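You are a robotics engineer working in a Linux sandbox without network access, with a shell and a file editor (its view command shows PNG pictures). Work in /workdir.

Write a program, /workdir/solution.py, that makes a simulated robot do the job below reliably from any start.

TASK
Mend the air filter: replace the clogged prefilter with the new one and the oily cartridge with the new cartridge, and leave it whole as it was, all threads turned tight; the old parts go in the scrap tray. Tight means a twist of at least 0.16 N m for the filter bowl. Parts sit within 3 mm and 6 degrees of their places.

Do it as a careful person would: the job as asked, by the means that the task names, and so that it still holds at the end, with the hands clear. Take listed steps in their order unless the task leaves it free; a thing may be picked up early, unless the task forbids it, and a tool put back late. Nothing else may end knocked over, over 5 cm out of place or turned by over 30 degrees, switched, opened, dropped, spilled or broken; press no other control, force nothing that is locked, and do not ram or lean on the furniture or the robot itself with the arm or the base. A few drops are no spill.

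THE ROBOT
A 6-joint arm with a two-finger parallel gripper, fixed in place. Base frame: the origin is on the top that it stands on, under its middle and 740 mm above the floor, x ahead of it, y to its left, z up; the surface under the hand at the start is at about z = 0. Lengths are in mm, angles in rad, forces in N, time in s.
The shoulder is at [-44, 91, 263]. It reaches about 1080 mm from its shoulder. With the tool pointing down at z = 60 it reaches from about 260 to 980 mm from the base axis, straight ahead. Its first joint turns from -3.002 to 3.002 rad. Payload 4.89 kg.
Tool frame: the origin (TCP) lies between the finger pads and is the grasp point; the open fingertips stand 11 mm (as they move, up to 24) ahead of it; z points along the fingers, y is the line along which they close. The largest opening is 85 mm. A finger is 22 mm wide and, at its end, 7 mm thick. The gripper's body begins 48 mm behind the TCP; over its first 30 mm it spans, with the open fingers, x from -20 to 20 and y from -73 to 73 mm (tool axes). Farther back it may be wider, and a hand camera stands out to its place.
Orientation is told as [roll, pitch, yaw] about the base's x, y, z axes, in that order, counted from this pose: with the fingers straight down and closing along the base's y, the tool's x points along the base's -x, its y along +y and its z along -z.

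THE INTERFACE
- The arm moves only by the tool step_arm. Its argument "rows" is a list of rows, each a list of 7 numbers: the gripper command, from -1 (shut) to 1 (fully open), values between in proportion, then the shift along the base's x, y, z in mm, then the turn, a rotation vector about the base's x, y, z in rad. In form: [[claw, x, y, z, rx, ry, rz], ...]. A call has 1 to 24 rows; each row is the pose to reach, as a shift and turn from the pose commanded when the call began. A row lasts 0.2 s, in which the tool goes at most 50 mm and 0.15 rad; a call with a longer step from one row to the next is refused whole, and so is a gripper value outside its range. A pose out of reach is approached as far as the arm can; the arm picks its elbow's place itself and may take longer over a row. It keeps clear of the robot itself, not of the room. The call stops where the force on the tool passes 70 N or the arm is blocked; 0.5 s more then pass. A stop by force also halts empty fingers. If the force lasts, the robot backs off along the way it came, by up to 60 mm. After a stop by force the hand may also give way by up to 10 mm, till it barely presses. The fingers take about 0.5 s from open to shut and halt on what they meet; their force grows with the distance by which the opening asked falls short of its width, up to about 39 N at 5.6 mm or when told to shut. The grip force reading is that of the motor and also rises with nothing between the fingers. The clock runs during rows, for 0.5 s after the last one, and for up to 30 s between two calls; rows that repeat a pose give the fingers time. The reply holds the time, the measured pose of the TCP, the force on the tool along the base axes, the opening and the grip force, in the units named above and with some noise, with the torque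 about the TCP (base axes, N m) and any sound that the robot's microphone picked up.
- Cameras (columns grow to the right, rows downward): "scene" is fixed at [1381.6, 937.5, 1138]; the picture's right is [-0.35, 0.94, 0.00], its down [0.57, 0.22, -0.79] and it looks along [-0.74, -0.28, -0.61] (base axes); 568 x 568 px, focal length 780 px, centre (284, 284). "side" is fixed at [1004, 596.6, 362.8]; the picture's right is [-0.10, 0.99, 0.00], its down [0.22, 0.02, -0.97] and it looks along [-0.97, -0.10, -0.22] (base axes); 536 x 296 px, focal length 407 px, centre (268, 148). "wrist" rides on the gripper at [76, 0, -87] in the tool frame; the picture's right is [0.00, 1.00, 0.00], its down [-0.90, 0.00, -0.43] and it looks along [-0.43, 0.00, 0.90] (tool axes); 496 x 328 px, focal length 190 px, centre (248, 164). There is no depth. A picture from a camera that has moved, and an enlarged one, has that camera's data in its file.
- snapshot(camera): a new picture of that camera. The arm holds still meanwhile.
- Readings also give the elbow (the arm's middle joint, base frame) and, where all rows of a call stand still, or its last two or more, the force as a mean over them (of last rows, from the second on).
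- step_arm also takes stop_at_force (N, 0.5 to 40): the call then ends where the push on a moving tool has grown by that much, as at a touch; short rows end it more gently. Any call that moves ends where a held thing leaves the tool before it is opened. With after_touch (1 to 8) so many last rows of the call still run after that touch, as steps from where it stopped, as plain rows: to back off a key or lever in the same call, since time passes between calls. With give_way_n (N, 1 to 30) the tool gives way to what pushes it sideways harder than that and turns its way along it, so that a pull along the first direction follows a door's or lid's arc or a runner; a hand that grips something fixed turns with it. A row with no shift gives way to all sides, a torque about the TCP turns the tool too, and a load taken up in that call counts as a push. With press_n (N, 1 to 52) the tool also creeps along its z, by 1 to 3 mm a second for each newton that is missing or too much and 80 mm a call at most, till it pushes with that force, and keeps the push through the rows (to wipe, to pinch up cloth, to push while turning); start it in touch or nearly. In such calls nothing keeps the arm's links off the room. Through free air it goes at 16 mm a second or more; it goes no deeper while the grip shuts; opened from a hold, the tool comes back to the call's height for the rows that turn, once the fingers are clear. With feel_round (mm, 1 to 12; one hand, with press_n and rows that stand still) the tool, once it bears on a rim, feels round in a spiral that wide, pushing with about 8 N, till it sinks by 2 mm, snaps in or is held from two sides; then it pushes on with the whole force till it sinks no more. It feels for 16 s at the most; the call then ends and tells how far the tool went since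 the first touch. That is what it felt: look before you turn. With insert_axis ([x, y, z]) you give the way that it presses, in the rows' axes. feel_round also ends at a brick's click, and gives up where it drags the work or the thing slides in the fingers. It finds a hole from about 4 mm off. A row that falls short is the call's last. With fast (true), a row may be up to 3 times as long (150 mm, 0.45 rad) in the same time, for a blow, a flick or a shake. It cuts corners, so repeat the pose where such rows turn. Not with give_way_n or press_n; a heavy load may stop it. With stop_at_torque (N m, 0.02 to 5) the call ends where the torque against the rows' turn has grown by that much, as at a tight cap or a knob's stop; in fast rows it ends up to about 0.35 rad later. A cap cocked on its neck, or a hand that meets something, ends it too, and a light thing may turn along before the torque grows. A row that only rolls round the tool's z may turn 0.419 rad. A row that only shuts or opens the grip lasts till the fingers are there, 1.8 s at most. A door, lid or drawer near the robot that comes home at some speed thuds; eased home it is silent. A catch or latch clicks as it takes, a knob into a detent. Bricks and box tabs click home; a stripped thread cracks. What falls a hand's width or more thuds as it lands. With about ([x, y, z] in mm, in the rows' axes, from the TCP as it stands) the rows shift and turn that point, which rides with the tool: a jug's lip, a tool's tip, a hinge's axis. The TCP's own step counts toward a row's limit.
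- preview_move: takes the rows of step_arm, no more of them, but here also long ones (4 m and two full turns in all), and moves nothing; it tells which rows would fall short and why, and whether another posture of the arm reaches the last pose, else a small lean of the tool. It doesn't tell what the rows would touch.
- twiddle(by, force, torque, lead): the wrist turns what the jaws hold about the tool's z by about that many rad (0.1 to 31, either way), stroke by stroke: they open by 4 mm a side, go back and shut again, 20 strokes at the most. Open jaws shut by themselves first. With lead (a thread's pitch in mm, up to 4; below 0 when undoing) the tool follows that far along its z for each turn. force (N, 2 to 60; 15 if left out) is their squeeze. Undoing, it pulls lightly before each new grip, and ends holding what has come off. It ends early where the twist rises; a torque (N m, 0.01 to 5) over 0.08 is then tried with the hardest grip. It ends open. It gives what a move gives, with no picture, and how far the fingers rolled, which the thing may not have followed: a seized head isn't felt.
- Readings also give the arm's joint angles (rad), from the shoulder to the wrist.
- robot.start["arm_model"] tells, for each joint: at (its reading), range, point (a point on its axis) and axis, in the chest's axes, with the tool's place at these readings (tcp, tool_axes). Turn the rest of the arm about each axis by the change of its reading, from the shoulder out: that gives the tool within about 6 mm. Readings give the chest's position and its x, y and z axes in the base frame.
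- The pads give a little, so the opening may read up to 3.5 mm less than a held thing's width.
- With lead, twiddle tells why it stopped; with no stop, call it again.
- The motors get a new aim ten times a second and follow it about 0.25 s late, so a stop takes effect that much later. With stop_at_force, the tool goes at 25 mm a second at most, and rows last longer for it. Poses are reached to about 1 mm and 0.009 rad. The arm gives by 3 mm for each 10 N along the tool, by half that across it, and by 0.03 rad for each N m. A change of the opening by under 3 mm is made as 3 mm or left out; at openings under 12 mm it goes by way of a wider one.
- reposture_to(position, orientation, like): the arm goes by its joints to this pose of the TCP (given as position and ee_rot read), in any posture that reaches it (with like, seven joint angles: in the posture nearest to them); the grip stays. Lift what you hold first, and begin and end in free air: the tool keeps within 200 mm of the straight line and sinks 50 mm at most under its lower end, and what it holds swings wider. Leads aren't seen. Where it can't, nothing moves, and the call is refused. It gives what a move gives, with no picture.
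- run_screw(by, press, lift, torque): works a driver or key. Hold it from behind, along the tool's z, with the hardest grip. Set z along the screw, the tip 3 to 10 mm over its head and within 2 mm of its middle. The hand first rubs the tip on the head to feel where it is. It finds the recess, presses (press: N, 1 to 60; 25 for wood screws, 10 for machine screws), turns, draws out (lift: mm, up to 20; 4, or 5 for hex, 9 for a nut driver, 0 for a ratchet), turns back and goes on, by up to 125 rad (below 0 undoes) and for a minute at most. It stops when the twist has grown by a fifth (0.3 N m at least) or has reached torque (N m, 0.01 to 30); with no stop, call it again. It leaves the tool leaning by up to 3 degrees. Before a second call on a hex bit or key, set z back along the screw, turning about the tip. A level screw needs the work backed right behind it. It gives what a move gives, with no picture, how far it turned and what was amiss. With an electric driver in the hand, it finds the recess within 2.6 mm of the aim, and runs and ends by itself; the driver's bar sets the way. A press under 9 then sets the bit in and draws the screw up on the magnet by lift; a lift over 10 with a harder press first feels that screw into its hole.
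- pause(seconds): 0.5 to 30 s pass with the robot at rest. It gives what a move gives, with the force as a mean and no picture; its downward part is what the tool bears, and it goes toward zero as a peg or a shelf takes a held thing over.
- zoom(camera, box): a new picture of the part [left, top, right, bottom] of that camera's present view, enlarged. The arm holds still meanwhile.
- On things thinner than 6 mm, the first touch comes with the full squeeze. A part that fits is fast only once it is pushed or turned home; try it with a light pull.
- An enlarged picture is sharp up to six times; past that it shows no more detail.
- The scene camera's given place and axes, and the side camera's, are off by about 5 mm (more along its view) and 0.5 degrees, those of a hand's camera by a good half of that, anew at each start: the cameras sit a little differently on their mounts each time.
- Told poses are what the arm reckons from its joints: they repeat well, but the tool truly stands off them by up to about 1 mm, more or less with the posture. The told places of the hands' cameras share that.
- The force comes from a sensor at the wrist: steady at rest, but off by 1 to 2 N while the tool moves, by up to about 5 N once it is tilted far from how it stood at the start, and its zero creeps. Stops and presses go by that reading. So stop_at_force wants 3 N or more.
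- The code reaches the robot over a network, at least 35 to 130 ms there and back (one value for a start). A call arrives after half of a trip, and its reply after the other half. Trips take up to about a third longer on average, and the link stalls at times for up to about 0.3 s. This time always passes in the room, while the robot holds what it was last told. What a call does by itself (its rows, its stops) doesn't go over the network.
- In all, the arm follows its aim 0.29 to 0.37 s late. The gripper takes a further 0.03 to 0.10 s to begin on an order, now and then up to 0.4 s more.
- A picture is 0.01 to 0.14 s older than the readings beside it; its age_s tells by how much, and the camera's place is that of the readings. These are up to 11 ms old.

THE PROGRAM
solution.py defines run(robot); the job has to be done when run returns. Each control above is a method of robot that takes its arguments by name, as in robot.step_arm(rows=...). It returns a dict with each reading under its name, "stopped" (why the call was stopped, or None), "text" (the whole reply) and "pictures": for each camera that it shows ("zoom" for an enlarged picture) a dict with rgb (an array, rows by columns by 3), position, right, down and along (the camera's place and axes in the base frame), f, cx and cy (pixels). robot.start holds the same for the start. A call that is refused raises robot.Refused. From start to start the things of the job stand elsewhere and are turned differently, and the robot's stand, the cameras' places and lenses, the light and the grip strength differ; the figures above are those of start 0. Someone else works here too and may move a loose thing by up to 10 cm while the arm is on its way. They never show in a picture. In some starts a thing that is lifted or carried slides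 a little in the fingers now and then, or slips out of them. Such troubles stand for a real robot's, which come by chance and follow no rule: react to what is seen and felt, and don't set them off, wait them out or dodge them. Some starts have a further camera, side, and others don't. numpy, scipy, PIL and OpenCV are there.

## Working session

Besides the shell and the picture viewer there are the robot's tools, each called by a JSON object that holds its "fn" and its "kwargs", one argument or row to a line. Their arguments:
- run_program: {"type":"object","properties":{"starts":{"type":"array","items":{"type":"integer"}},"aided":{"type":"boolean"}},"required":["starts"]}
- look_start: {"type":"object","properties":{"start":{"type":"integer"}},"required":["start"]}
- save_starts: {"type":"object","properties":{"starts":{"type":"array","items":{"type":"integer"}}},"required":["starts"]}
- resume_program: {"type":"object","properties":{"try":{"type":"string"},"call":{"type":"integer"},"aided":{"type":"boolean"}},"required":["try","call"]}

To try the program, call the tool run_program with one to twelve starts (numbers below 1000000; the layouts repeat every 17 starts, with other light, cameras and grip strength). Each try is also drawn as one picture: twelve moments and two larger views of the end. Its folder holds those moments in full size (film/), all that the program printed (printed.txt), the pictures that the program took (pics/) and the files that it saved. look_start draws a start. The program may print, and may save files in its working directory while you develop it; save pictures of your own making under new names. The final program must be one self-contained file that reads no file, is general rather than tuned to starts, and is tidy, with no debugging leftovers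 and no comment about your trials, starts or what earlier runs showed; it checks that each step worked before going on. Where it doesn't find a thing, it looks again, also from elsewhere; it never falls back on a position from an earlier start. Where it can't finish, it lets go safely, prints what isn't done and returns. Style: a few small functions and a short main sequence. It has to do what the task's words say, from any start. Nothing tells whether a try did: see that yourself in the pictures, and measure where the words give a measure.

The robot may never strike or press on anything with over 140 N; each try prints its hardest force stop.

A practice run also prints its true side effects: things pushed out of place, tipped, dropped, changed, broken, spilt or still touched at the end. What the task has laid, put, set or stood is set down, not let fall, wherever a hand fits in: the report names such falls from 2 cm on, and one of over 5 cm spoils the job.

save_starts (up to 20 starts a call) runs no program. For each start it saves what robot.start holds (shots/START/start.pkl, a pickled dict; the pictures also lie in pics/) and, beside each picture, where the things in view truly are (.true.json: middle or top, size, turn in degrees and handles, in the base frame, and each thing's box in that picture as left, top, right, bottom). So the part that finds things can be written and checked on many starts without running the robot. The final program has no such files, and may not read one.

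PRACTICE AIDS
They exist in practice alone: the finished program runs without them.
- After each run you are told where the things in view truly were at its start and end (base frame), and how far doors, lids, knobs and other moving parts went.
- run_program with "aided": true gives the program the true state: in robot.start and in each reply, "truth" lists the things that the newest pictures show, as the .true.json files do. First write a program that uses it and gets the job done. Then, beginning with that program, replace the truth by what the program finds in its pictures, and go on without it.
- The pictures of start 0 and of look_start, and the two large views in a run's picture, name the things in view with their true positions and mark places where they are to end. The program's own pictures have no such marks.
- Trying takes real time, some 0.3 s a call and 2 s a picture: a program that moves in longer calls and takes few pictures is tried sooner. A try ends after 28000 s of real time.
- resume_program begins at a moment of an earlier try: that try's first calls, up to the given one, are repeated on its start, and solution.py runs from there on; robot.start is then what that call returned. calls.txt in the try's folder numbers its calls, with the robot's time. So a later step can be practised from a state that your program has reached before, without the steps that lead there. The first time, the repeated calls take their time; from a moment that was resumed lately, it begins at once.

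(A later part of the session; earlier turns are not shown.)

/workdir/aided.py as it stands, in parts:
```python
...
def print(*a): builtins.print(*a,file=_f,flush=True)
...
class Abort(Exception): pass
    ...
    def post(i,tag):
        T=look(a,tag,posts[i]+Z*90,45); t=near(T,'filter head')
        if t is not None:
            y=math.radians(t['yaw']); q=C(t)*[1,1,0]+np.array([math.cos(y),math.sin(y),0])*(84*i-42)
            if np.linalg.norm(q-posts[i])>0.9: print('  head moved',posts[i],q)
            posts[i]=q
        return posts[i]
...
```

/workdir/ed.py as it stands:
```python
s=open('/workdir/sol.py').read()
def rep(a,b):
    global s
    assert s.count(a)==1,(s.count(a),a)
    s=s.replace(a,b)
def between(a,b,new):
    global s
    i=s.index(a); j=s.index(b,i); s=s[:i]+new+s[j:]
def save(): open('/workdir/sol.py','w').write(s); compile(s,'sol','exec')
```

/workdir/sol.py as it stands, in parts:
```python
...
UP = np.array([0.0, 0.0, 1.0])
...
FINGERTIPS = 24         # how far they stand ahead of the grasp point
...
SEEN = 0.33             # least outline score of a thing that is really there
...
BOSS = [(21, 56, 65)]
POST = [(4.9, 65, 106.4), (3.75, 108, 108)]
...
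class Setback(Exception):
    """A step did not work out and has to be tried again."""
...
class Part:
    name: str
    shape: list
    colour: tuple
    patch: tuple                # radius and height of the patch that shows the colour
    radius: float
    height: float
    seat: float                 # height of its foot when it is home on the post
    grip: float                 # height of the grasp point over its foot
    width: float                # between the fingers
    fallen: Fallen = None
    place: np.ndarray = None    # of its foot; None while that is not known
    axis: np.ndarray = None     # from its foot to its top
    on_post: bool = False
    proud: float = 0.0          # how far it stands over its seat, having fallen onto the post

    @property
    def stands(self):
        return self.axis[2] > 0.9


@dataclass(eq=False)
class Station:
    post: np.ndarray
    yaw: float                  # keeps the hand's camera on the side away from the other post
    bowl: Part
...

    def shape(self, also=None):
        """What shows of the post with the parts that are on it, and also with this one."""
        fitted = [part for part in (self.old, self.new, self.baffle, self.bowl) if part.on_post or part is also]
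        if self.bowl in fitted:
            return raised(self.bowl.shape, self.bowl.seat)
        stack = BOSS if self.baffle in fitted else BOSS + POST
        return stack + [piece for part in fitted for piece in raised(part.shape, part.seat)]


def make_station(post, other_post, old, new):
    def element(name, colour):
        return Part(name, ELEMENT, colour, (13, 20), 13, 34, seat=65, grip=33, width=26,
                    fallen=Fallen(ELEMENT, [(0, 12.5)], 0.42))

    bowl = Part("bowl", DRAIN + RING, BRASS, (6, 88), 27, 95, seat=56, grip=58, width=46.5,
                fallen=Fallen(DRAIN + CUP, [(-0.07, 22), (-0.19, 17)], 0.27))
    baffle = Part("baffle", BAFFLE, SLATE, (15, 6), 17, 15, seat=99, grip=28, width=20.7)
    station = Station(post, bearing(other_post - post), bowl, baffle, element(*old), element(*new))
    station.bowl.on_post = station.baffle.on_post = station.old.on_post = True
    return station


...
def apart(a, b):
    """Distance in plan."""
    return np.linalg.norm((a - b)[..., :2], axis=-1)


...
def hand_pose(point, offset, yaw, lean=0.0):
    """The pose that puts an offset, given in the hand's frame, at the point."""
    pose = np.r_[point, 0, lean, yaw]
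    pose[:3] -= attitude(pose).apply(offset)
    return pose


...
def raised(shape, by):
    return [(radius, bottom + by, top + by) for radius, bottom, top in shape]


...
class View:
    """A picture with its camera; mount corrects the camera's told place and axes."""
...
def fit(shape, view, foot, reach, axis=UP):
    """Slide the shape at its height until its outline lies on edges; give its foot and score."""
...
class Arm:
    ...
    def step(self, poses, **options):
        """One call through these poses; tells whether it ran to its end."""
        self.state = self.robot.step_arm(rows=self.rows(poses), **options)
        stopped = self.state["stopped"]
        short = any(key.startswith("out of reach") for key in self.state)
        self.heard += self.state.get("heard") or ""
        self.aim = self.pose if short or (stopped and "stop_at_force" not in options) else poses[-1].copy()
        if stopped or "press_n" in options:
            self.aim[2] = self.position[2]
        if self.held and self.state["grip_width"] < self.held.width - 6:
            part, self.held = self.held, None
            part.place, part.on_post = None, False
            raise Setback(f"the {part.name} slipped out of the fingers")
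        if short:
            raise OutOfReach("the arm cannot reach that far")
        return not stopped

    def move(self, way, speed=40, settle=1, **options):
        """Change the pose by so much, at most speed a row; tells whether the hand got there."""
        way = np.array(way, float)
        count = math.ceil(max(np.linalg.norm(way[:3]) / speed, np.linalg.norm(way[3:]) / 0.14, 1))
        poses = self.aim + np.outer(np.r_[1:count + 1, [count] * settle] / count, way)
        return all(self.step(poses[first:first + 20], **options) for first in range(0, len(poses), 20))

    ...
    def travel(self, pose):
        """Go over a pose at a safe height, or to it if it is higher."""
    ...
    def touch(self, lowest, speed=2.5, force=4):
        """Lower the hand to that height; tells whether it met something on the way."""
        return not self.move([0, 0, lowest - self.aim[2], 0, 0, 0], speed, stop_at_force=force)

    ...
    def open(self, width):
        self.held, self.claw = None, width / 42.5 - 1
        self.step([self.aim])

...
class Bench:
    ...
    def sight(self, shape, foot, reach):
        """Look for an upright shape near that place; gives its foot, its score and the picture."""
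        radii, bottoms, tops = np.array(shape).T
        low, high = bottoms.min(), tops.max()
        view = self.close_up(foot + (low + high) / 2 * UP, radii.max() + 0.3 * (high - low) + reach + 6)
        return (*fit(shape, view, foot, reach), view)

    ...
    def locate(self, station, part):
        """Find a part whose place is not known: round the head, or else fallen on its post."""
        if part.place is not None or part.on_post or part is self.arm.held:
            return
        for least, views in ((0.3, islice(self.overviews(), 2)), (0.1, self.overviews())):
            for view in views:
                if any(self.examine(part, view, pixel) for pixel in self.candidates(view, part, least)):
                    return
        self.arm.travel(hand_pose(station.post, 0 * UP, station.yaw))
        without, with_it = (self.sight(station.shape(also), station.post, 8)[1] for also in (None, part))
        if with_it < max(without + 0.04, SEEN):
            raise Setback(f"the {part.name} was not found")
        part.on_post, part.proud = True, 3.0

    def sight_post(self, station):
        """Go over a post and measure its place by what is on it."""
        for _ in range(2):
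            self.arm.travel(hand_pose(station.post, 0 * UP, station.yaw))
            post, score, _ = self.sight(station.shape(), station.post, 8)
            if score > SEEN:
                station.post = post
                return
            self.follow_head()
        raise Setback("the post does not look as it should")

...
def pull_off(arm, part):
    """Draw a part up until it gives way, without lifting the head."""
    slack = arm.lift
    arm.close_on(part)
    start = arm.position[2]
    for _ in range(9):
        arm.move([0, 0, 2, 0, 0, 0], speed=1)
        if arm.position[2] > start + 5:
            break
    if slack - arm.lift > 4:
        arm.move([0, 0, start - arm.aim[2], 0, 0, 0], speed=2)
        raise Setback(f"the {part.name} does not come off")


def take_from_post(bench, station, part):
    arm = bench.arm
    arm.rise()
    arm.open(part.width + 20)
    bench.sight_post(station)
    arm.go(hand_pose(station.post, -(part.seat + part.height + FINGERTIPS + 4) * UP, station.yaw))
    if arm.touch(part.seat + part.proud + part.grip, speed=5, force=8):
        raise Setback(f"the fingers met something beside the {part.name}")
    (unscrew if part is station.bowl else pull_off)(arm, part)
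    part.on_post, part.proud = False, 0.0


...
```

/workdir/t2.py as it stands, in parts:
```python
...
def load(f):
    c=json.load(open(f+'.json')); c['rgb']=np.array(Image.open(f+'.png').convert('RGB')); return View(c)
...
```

{"fn": "resume_program", "kwargs": {
  "try": "028_start64",
  "call": 93,
  "aided": true
}}

```text
start 64: the program ran to its end; ended at 181 s after 26 calls; force stops 0; side effects: f baffle0 is still touched; picture: runs/034_start64/film.png
truly, at the start (base frame, mm): new prefilter middle [646.0, -272.0, 23.0], turned -40.0 degrees; new cartridge middle [352.0, -354.0, 23.0], turned 69.0 degrees; baffle middle [392.0, -213.0, 107.0], turned 180.0 degrees; filter bowl middle [392.0, -213.0, 104.0], turned 180.0 degrees; baffle middle [308.0, -213.0, 107.0], turned 180.0 degrees; filter bowl middle [308.0, -213.0, 104.0], turned 180.0 degrees; clogged prefilter middle [392.0, -213.0, 82.0], turned -180.0 degrees; oily cartridge middle [308.0, -213.0, 82.0], turned -180.0 degrees; f scrap top [135.0, -323.0, 10.0], turned 180.0 degrees; air filter leaflet middle [321.0, -525.0, 133.0], turned 178.0 degrees; scrap tray middle [135.0, -323.0, 20.0], turned 180.0 degrees
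truly, at the end (base frame, mm): new prefilter middle [646.0, -272.0, 23.0], turned -40.0 degrees; new cartridge middle [352.0, -354.0, 23.0], turned 69.0 degrees; baffle middle [397.0, -212.0, 107.0], turned -179.0 degrees; filter bowl middle [555.0, -207.0, 54.0], turned -67.0 degrees; baffle middle [313.0, -213.0, 107.0], turned -179.0 degrees; filter bowl middle [313.0, -213.0, 104.0], turned -179.0 degrees; clogged prefilter middle [397.0, -213.0, 82.0], turned 179.0 degrees; oily cartridge middle [313.0, -213.0, 82.0], turned 179.0 degrees; filter head middle [355.0, -213.0, 57.0], turned -179.0 degrees; air filter board middle [350.0, -258.0, 3.0], turned -180.0 degrees; scrap tray middle [135.0, -323.0, 20.0], turned -180.0 degrees; air filter leaflet middle [321.0, -525.0, 133.0], turned 178.0 degrees
close 150.6 [392.7, -213.7, 127.1] F [0.4, 0.0, 0.3] w 20.9 pop 
wait 151.8 [392.7, -213.7, 127.1] F [0.8, -0.2, 0.4] w 20.9  
jerk10 153.4 [392.4, -213.6, 131.0] F [0.7, 0.5, 0.3] w 20.9  
back 154.4 [392.5, -213.7, 128.5] F [0.7, -0.1, 3.1] w 20.9  
open 155.9 [392.5, -213.6, 128.4] F [0.7, -0.3, 1.0] w 38.9  
open 156.7 [392.5, -213.7, 128.5] F [0.5, -0.2, 0.7] w 38.9  
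centre 157.7 [392.7, -213.6, 126.1] F [0.3, 0.3, 0.7] w 38.9  
close 158.8 [392.7, -213.3, 126.9] F [1.2, 1.4, 3.5] w 20.9 snap 
jerk16 160.4 [393.7, -212.9, 127.3] F [5.8, 2.5, -9.8] w 20.9  
back 161.4 [393.6, -213.0, 127.2] F [3.8, 6.4, 2.5] w 20.9  
open 163.3 [393.7, -213.1, 127.2] F [0.0, 0.6, 0.3] w 38.9  
open 164.1 [393.7, -213.0, 127.2] F [-0.1, 0.4, 0.1] w 38.9  
centre 165.2 [390.6, -213.4, 126.2] F [1.5, 0.5, 0.3] w 38.9  
close 166.2 [390.8, -212.7, 126.6] F [-1.4, 3.7, 3.8] w 20.9  
jerk24 167.8 [391.8, -213.3, 127.6] F [4.6, -0.1, -7.9] w 20.9  
back 168.8 [391.8, -213.3, 127.6] F [2.0, 2.7, 5.1] w 20.9  
open 170.3 [391.8, -213.3, 127.6] F [0.3, 0.6, 0.7] w 38.9  
open 171.1 [391.8, -213.3, 127.6] F [0.1, 0.6, 0.7] w 38.9  
centre 172.1 [391.1, -213.7, 125.3] F [0.7, 0.0, 0.4] w 38.9  
close 173.2 [391.1, -213.4, 126.6] F [0.5, 1.0, 3.1] w 20.9  
jerk36 174.8 [392.1, -212.8, 131.3] F [4.9, 0.6, -11.0] w 20.9  
back 175.8 [393.2, -213.4, 129.2] F [8.6, 2.1, -6.9] w 20.9  
open 178.2 [392.3, -212.7, 131.3] F [0.5, 0.5, 0.8] w 38.9  
open 179.0 [392.2, -212.6, 131.1] F [0.6, 0.4, 0.7] w 38.9  
centre 180.0 [391.2, -213.5, 121.8] F [0.5, 0.2, 0.3] w 38.9  
close 181.1 [391.2, -213.2, 121.8] F [0.8, 1.9, 0.7] w 34.1
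```

```bash
cd /workdir; cat > solution.py <<'EOF'
def run(robot):
    def st(rows,tag='',**k):
        o=robot.step_arm(rows=rows,**k)
        print(tag,o['time_s'],o['position'],'F',o['force'],'w',o['grip_width'],o.get('heard',''),o['stopped'] or '')
        return o
    z0=st([[-1,0,0,0,0,0,0]],'close')['position'][2]
    st([[-1,0,0,4,0,0,0]]*2,'up4')
    st([[-1,0,0,2,0,0,0]]*2,'up2')
EOF
```

```text
(no output)
```

{"fn": "resume_program", "kwargs": {
  "try": "028_start64",
  "call": 93,
  "aided": true
}}

```text
start 64: the program ran to its end; ended at 153 s after 3 calls; force stops 0; side effects: f baffle0 is still touched; picture: runs/035_start64/film.png
truly, at the start (base frame, mm): new prefilter middle [646.0, -272.0, 23.0], turned -40.0 degrees; new cartridge middle [352.0, -354.0, 23.0], turned 69.0 degrees; baffle middle [392.0, -213.0, 107.0], turned 180.0 degrees; filter bowl middle [392.0, -213.0, 104.0], turned 180.0 degrees; baffle middle [308.0, -213.0, 107.0], turned 180.0 degrees; filter bowl middle [308.0, -213.0, 104.0], turned 180.0 degrees; clogged prefilter middle [392.0, -213.0, 82.0], turned -180.0 degrees; oily cartridge middle [308.0, -213.0, 82.0], turned -180.0 degrees; f scrap top [135.0, -323.0, 10.0], turned 180.0 degrees; air filter leaflet middle [321.0, -525.0, 133.0], turned 178.0 degrees; scrap tray middle [135.0, -323.0, 20.0], turned 180.0 degrees
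truly, at the end (base frame, mm): new prefilter middle [646.0, -272.0, 23.0], turned -40.0 degrees; new cartridge middle [352.0, -354.0, 23.0], turned 69.0 degrees; baffle middle [392.0, -213.0, 113.0], turned -180.0 degrees; filter bowl middle [555.0, -207.0, 54.0], turned -67.0 degrees; baffle middle [308.0, -213.0, 107.0], turned -180.0 degrees; filter bowl middle [308.0, -213.0, 104.0], turned -180.0 degrees; clogged prefilter middle [392.0, -213.0, 82.0], turned -180.0 degrees; oily cartridge middle [308.0, -213.0, 82.0], turned -180.0 degrees; filter head middle [350.0, -213.0, 57.0], turned -180.0 degrees; air filter board middle [350.0, -258.0, 3.0], turned -180.0 degrees; scrap tray middle [135.0, -323.0, 20.0], turned -180.0 degrees; air filter leaflet middle [321.0, -525.0, 133.0], turned 178.0 degrees
close 150.6 [392.7, -213.7, 127.1] F [0.4, 0.0, 0.3] w 20.9 pop 
up4 151.6 [392.5, -213.4, 131.3] F [1.0, 0.1, -0.3] w 20.9  
up2 152.6 [392.4, -213.9, 133.3] F [1.0, 0.1, 0.1] w 20.9
```

```bash
cd /workdir && grep " S put_aside>pick_up>locate foot" runs/029_start59/out.txt | cut -c1-200; cat show.py; grep -h "locate foot" runs/02[0-6]*/out.txt | cut -c1-160
```

```text
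161 S put_aside>pick_up>locate foot [173.57 475.31   0.  ] moved [0.4  0.35] score 0.36 ('baffle', array([0.57, 0.31]), 0)
162 S put_aside>pick_up>locate foot [175.02 476.56   0.  ] moved [1.85 1.6 ] score 0.35 ('baffle', array([2.02, 1.56]), 0)
246 S put_aside>pick_up>locate foot [173.42 475.41   0.  ] moved [0.25 0.45] score 0.34 ('baffle', array([0.42, 0.41]), 0)
247 S put_aside>pick_up>locate foot [174.77 476.76   0.  ] moved [1.6 1.8] score 0.35 ('baffle', array([1.77, 1.76]), 0)
327 S put_aside>pick_up>locate foot [173.57 475.16   0.  ] moved [0.4 0.2] score 0.34 ('baffle', array([0.57, 0.16]), 0)
328 S put_aside>pick_up>locate foot [174.02 475.86   0.  ] moved [0.85 0.9 ] score 0.34 ('baffle', array([1.02, 0.86]), 0)
412 S put_aside>pick_up>locate foot [173.57 475.56   0.  ] moved [0.4 0.6] score 0.33 ('baffle', array([0.57, 0.56]), 0)
413 S put_aside>pick_up>locate foot [174.82 476.81   0.  ] moved [1.65 1.85] score 0.36 ('baffle', array([1.82, 1.81]), 0)
499 S put_aside>pick_up>locate foot [173.32 475.36   0.  ] moved [0.15 0.4 ] score 0.36 ('baffle', array([0.32, 0.36]), 0)
500 S put_aside>pick_up>locate foot [174.72 476.76   0.  ] moved [1.55 1.8 ] score 0.36 ('baffle', array([1.72, 1.76]), 0)
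import sys,pickle; from sol import *
from PIL import Image
L={r['n']:r for r in pickle.load(open(f'runs/{sys.argv[1]}/log.pkl','rb'))}; ims=[]
for n in sys.argv[2:]:
    r=L[int(n)]; im=np.ascontiguousarray(r['pic']['rgb'][:328,:496].copy())
    if 'shape' in r:
        v=View(r['pic'],r['mount'],r['board']); ax=r['args'][0][0] if r['args'][0] else r['args'][1].get('axis',UP)
        if 'eye' in r: v.eye,v.axes=r['eye'],r['axes']
        for q in v.project(outline(r['shape'],v,r['foot'],ax)[0]).round().astype(int):
            if 0<=q[0]<496 and 0<=q[1]<328: im[q[1],q[0]]=(0,255,0)
    cv2.putText(im,n+' %.2f'%r.get('score',0),(5,15),0,.5,(255,255,0)); ims.append(im)
c=min(3,len(ims)); ims+=[ims[0]*0]*(-len(ims)%c)
Image.fromarray(np.vstack([np.hstack(ims[i:i+c]) for i in range(0,len(ims),c)])).save('/tmp/a.png')
159 S put_aside>pick_up>locate foot [173.67 475.57   0.  ] moved [-0.4 -0.2] score 0.27 ('baffle', array([0.67, 0.57]), 0)
160 S put_aside>pick_up>locate foot [174.47 475.92   0.  ] moved [0.4  0.15] score 0.50 ('baffle', array([1.47, 0.92]), 0)
216 S scrap>locate foot [173.87 475.22   0.  ] moved [ 0.2  -0.15] score 0.39 ('clogged prefilter', array([0.87, 0.22]), 0)
217 S scrap>locate foot [173.72 475.32   0.  ] moved [ 0.05 -0.05] score 0.54 ('clogged prefilter', array([0.72, 0.32]), 0)
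149 S put_aside>pick_up>locate foot [ 212.73 -457.28    0.  ] moved [0.05 0.15] score 0.57 ('baffle', array([-0.27,  0.72]), 0)
150 S put_aside>pick_up>locate foot [ 208.28 -464.78    0.  ] moved [-4.4  -7.35] score 0.29 ('baffle', array([-4.72, -6.78]), 0)
214 S put_aside>pick_up>locate foot [ 212.48 -457.23    0.  ] moved [-0.2  0.2] score 0.57 ('baffle', array([-0.52,  0.77]), 0)
215 S put_aside>pick_up>locate foot [ 208.48 -464.93    0.  ] moved [-4.2 -7.5] score 0.30 ('baffle', array([-4.52, -6.93]), 0)
279 S put_aside>pick_up>locate foot [ 212.73 -457.33    0.  ] moved [0.05 0.1 ] score 0.57 ('baffle', array([-0.27,  0.67]), 0)
280 S put_aside>pick_up>locate foot [ 215.63 -464.58    0.  ] moved [ 2.95 -7.15] score 0.29 ('baffle', array([ 2.63, -6.58]), 0)
344 S put_aside>pick_up>locate foot [ 212.73 -457.28    0.  ] moved [0.05 0.15] score 0.56 ('baffle', array([-0.27,  0.72]), 0)
345 S put_aside>pick_up>locate foot [ 209.03 -466.63    0.  ] moved [-3.65 -9.2 ] score 0.30 ('baffle', array([-3.97, -8.63]), 0)
409 S put_aside>pick_up>locate foot [ 212.28 -457.08    0.  ] moved [-0.4   0.35] score 0.56 ('baffle', array([-0.72,  0.92]), 0)
410 S put_aside>pick_up>locate foot [ 208.28 -464.68    0.  ] moved [-4.4  -7.25] score 0.28 ('baffle', array([-4.72, -6.68]), 0)
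149 S put_aside>pick_up>locate foot [ 391.1  -264.42    0.  ] moved [ 0.25 -0.35] score 0.28 ('clogged prefilter', array([-0.9 , -0.42]), 0)
150 S put_aside>pick_up>locate foot [ 390.2  -263.97    0.  ] moved [-0.65  0.1 ] score 0.51 ('clogged prefilter', array([-1.8 ,  0.03]), 0)
209 S scrap>locate foot [ 391.45 -264.27    0.  ] moved [ 0.15 -0.1 ] score 0.42 ('clogged prefilter', array([-0.55, -0.27]), 0)
210 S scrap>locate foot [ 391.05 -264.37    0.  ] moved [-0.25 -0.2 ] score 0.58 ('clogged prefilter', array([-0.95, -0.37]), 0)
154 S put_aside>pick_up>locate foot [ 262.79 -508.24    0.  ] moved [-0.35  0.5 ] score 0.33 ('clogged prefilter', array([-0.21, -0.24]), 0)
155 S put_aside>pick_up>locate foot [ 262.54 -508.69    0.  ] moved [-0.6   0.05] score 0.61 ('clogged prefilter', array([-0.46, -0.69]), 0)
480 S mount>fetch>pick_up>locate foot [233.94 535.21   0.  ] moved [-0.4 -0.2] score 0.57 ('new cartridge', array([-0.06,  0.21]), 0)
481 S mount>fetch>pick_up>locate foot [230.09 526.21   0.  ] moved [-4.25 -9.2 ] score 0.29 ('new cartridge', array([-3.91, -8.79]), 0)
551 S mount>fetch>pick_up>locate foot [234.24 535.26   0.  ] moved [-0.1  -0.15] score 0.56 ('new cartridge', array([0.24, 0.26]), 0)
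552 S mount>fetch>pick_up>locate foot [231.29 526.81   0.  ] moved [-3.05 -8.6 ] score 0.27 ('new cartridge', array([-2.71, -8.19]), 0)
622 S mount>fetch>pick_up>locate foot [234.29 535.16   0.  ] moved [-0.05 -0.25] score 0.58 ('new cartridge', array([0.29, 0.16]), 0)
623 S mount>fetch>pick_up>locate foot [231.24 525.96   0.  ] moved [-3.1  -9.45] score 0.29 ('new cartridge', array([-2.76, -9.04]), 0)
695 S mount>fetch>pick_up>locate foot [234.04 535.16   0.  ] moved [-0.3  -0.25] score 0.57 ('new cartridge', array([0.04, 0.16]), 0)
696 S mount>fetch>pick_up>locate foot [230.89 527.26   0.  ] moved [-3.45 -8.15] score 0.29 ('new cartridge', array([-3.11, -7.74]), 0)
766 S mount>fetch>pick_up>locate foot [234.29 535.16   0.  ] moved [-0.05 -0.25] score 0.58 ('new cartridge', array([0.29, 0.16]), 0)
767 S mount>fetch>pick_up>locate foot [231.14 526.66   0.  ] moved [-3.2  -8.75] score 0.28 ('new cartridge', array([-2.86, -8.34]), 0)
157 S put_aside>pick_up>locate foot [ 392.4  -211.88    0.  ] moved [ 0.5 -0. ] score 0.30 ('baffle', array([0.4 , 1.12]), 0)
158 S put_aside>pick_up>locate foot [ 391.75 -212.18    0.  ] moved [-0.15 -0.3 ] score 0.55 ('baffle', array([-0.25,  0.82]), 0)
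302 S mount>fetch>pick_up>locate foot [ 392.45 -211.88    0.  ] moved [ 0.15 -0.2 ] score 0.63 ('new prefilter', array([-0.55,  1.12]), 0)
303 S mount>fetch>pick_up>locate foot [ 392.55 -211.93    0.  ] moved [ 0.25 -0.25] score 0.30 ('new prefilter', array([-0.45,  1.07]), 0)
408 S mount>fetch>pick_up>locate foot [ 392.4  -211.93    0.  ] moved [ 0.1  -0.25] score 0.63 ('new prefilter', array([-0.6 ,  1.07]), 0)
409 S mount>fetch>pick_up>locate foot [ 392.5  -211.98    0.  ] moved [ 0.2 -0.3] score 0.30 ('new prefilter', array([-0.5 ,  1.02]), 0)
494 S mount>fetch>pick_up>locate foot [ 392.15 -212.03    0.  ] moved [-0.15 -0.35] score 0.64 ('new prefilter', array([-0.85,  0.97]), 0)
495 S mount>fetch>pick_up>locate foot [ 392.3  -212.03    0.  ] moved [ 0.   -0.35] score 0.31 ('new prefilter', array([-0.7 ,  0.97]), 0)
219 S mount>fetch>pick_up>locate foot [173.65 473.9    0.  ] moved [-0.   0.2] score 0.64 ('new prefilter', array([ 0.65, -0.1 ]), 0)
220 S mount>fetch>pick_up>locate foot [173.6  473.95   0.  ] moved [-0.05  0.25] score 0.31 ('new prefilter', array([ 0.6 , -0.05]), 0)
278 S mount>fetch>pick_up>locate foot [173.6 474.    0. ] moved [-0.05  0.3 ] score 0.62 ('new prefilter', array([ 0.6, -0. ]), 0)
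279 S mount>fetch>pick_up>locate foot [173.55 473.95   0.  ] moved [-0.1   0.25] score 0.30 ('new prefilter', array([ 0.55, -0.05]), 0)
336 S mount>fetch>pick_up>locate foot [173.85 473.9    0.  ] moved [0.2 0.2] score 0.64 ('new prefilter', array([ 0.85, -0.1 ]), 0)
337 S mount>fetch>pick_up>locate foot [171.65 471.05   0.  ] moved [-2.   -2.65] score 0.28 ('new prefilter', array([-1.35, -2.95]), 0)
394 S mount>fetch>pick_up>locate foot [173.7  473.85   0.  ] moved [0.05 0.15] score 0.63 ('new prefilter', array([ 0.7 , -0.15]), 0)
395 S mount>fetch>pick_up>locate foot [171.4  471.15   0.  ] moved [-2.25 -2.55] score 0.28 ('new prefilter', array([-1.6 , -2.85]), 0)
452 S mount>fetch>pick_up>locate foot [173.6 473.9   0. ] moved [-0.05  0.2 ] score 0.64 ('new prefilter', array([ 0.6, -0.1]), 0)
453 S mount>fetch>pick_up>locate foot [171.25 471.2    0.  ] moved [-2.4 -2.5] score 0.29 ('new prefilter', array([-1.75, -2.8 ]), 0)
186 S put_aside>pick_up>locate foot [173.32 473.86   0.  ] moved [-0.4 -0.4] score 0.30 ('baffle', array([ 0.32, -0.14]), 0)
187 S put_aside>pick_up>locate foot [173.82 474.16   0.  ] moved [ 0.1 -0.1] score 0.56 ('baffle', array([0.82, 0.16]), 0)
```

```bash
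cd /workdir && python show.py 029_start59 161 162 247 && python - <<'EOF'
import pickle,glob,re,sys
from sol import *
for f in sorted(glob.glob('runs/02[0-9]*/log.pkl')):
    if 'locate foot' not in open(f.replace('log.pkl','out.txt')).read(): continue
    L=pickle.load(open(f,'rb'))
    R=[r for r in L if r['tag'].endswith('locate>sight>close_up') and 'shape' in r]
    for a,b in list(zip(R[::2],R[1::2]))[:2]:
        v=View(b['pic'],b['mount'],b['board'])
        sh=b['shape']; kind='bowl' if len(sh)==4 and sh[0][0]==6.4 else 'other'
        n=4 if kind=='bowl' else 2
        out=[]
        for p in (0,1.5,3,5,7):
            s2=sh[:-n]+raised(sh[-n:],p)
            ft,sc=fit(s2,v,b['guess'],8); out.append('%.2f(%.1f)'%(sc,apart(ft,b['guess'])))
        near=[(t['name'][:8],t['centre'][2],t['tilt']) for t in b['truth'] if 'centre' in t and apart(np.array(t['centre']),b['guess'])<10]
        print(f[5:17],b['n'],kind,'without %.2f'%a['score'],out,near)
EOF
```

```text
020_start0/l 160 other without 0.27 ['0.50(0.4)', '0.53(0.2)', '0.53(0.5)', '0.47(1.1)', '0.40(2.0)'] [('baffle', 108.0, 0), ('clogged ', 82.0, 0)]
020_start0/l 217 other without 0.39 ['0.54(0.1)', '0.52(0.4)', '0.47(1.0)', '0.41(1.9)', '0.37(2.4)'] [('clogged ', 82.0, 0)]
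020_start6/l 150 bowl without 0.57 ['0.29(8.6)', '0.29(10.3)', '0.28(9.1)', '0.29(3.8)', '0.30(3.2)'] [('baffle', 107.0, 0), ('clogged ', 82.0, 0)]
020_start6/l 215 bowl without 0.57 ['0.30(8.6)', '0.29(9.0)', '0.29(8.8)', '0.29(8.1)', '0.30(3.3)'] [('baffle', 107.0, 0), ('clogged ', 82.0, 0)]
020_start7/l 150 other without 0.28 ['0.51(0.7)', '0.53(0.2)', '0.54(0.3)', '0.50(0.9)', '0.44(1.8)'] [('baffle', 108.0, 0), ('clogged ', 82.0, 0)]
020_start7/l 210 other without 0.42 ['0.58(0.3)', '0.58(0.2)', '0.57(0.4)', '0.51(1.0)', '0.47(1.9)'] [('clogged ', 82.0, 0)]
020_start9/l 155 other without 0.33 ['0.61(0.6)', '0.62(0.8)', '0.59(1.1)', '0.51(1.9)', '0.45(2.8)'] [('baffle', 108.0, 0), ('clogged ', 82.0, 0)]
022_start35/ 481 bowl without 0.57 ['0.29(10.1)', '0.29(9.3)', '0.28(8.6)', '0.28(7.9)', '0.28(3.5)'] [('new cart', 82.0, 0), ('baffle', 107.0, 0)]
022_start35/ 552 bowl without 0.56 ['0.27(9.1)', '0.27(9.3)', '0.27(8.8)', '0.27(8.4)', '0.27(7.5)'] [('new cart', 82.0, 0), ('baffle', 107.0, 0)]
025_start30/ 158 other without 0.30 ['0.55(0.3)', '0.58(0.3)', '0.57(0.6)', '0.50(1.5)', '0.44(2.4)'] [('baffle', 108.0, 0), ('clogged ', 82.0, 0)]
025_start30/ 303 other without 0.63 ['0.30(0.4)', '0.30(0.3)', '0.29(0.3)', '0.29(0.3)', '0.31(0.3)'] [('new pref', 82.0, 0)]
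025_start32/ 220 other without 0.64 ['0.31(0.3)', '0.30(0.3)', '0.29(0.3)', '0.28(0.4)', '0.31(0.5)'] [('new pref', 82.0, 0)]
025_start32/ 279 other without 0.62 ['0.30(0.3)', '0.30(0.3)', '0.29(0.3)', '0.28(0.3)', '0.30(0.6)'] [('new pref', 82.0, 0)]
025_start42/ 187 other without 0.30 ['0.56(0.1)', '0.59(0.5)', '0.58(0.9)', '0.50(1.7)', '0.44(2.8)'] [('baffle', 108.0, 0), ('clogged ', 82.0, 0)]
029_start59/ 162 bowl without 0.36 ['0.35(2.4)', '0.38(2.0)', '0.40(1.1)', '0.43(0.4)', '0.42(0.7)'] [('baffle', 107.0, 0), ('filter b', 109.0, 0), ('clogged ', 82.0, 0)]
029_start59/ 247 bowl without 0.34 ['0.35(2.4)', '0.38(1.7)', '0.41(1.0)', '0.43(0.2)', '0.43(0.7)'] [('baffle', 107.0, 0), ('filter b', 109.0, 0), ('clogged ', 82.0, 0)]
```

View /tmp/a.png

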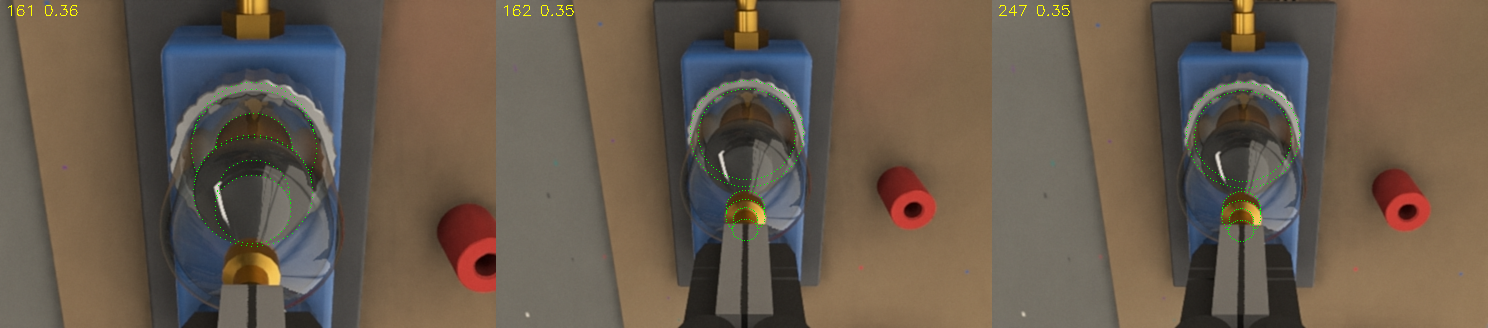

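```bash
cd /workdir && python - <<'EOF'
from ed import *
import ed
ed.rep('''    fallen: Fallen = None
    place''','''    perch: float = 0.0          # how far over its seat it stays when it falls onto the post
    fallen: Fallen = None
    place''')
ed.rep('''    proud: float = 0.0          # how far it stands over its seat, having fallen onto the post
''','''    perched: bool = False
''')
ed.rep('''        return self.axis[2] > 0.9
''','''        return self.axis[2] > 0.9

    @property
    def level(self):
        """The height of its foot on the post."""
        return self.seat + self.perch * self.perched
''')
ed.between('''    def shape(self, also=None):''','''def make_station''','''    def shape(self):
        """What shows of the post with the parts that are on it."""
        if self.bowl.on_post:
            return raised(self.bowl.shape, self.bowl.level)
        fitted = [part for part in (self.old, self.new, self.baffle) if part.on_post]
        stack = BOSS if self.baffle.on_post else BOSS + POST
        return stack + [piece for part in fitted for piece in raised(part.shape, part.level)]


''')
ed.rep('''seat=56, grip=58, width=46.5,
''','''seat=56, grip=58, width=46.5, perch=5,
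''')
ed.rep('''seat=99, grip=28, width=20.7)''','''seat=99, grip=28, width=20.7, perch=3)''')
ed.between('''        self.arm.travel(hand_pose(station.post, 0 * UP, station.yaw))
        without, with_it''','''    def sight_post''','''        self.arm.travel(hand_pose(station.post, 0 * UP, station.yaw))
        self.arm.open(part.width + 20)
        without = self.sight(station.shape(), station.post, 8)[1]
        part.on_post = part.perched = True
        if self.sight(station.shape(), station.post, 8)[1] < max(without + 0.04, SEEN):
            part.on_post = part.perched = False
            raise Setback(f"the {part.name} was not found")

''')
ed.rep('''-(part.seat + part.height + FINGERTIPS + 4) * UP''','''-(part.level + part.height + FINGERTIPS + 4) * UP''')
ed.rep('''arm.touch(part.seat + part.proud + part.grip,''','''arm.touch(part.level + part.grip,''')
ed.rep('''    part.on_post, part.proud = False, 0.0
''','''    part.on_post = part.perched = False
''')
ed.rep('''            part.place, part.on_post = None, False
''','''            part.place, part.on_post, part.perched = None, False, False
''')
ed.rep('''    """Draw a part up until it gives way, without lifting the head."""''','''    """Draw a part up until it gives way; a brisk start keeps a baffle from clicking back in."""''')
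ed.rep('''    for _ in range(9):
        arm.move([0, 0, 2, 0, 0, 0], speed=1)
''','''    for rise in [4] + 7 * [2]:
        arm.move([0, 0, rise, 0, 0, 0])
''')
ed.save()
EOF
grep -n "proud\|perch" sol.py; cp dev.py solution.py
```

```text
86:    perch: float = 0.0          # how far over its seat it stays when it falls onto the post
91:    perched: bool = False
100:        return self.seat + self.perch * self.perched
126:    bowl = Part("bowl", DRAIN + RING, BRASS, (6, 88), 27, 95, seat=56, grip=58, width=46.5, perch=5,
128:    baffle = Part("baffle", BAFFLE, SLATE, (15, 6), 17, 15, seat=99, grip=28, width=20.7, perch=3)
421:            part.place, part.on_post, part.perched = None, False, False
760:        part.on_post = part.perched = True
762:            part.on_post = part.perched = False
841:    part.on_post = part.perched = False
958:def lower_onto_post(arm, part, proud):
962:    if met and arm.position[2] > home + proud:
964:    if not met or arm.position[2] > home + proud:
970:    lower_onto_post(arm, baffle, proud=4.5)
981:    lower_onto_post(arm, bowl, proud=8)
1015:        lower_onto_post(arm, part, proud=2.5)
```

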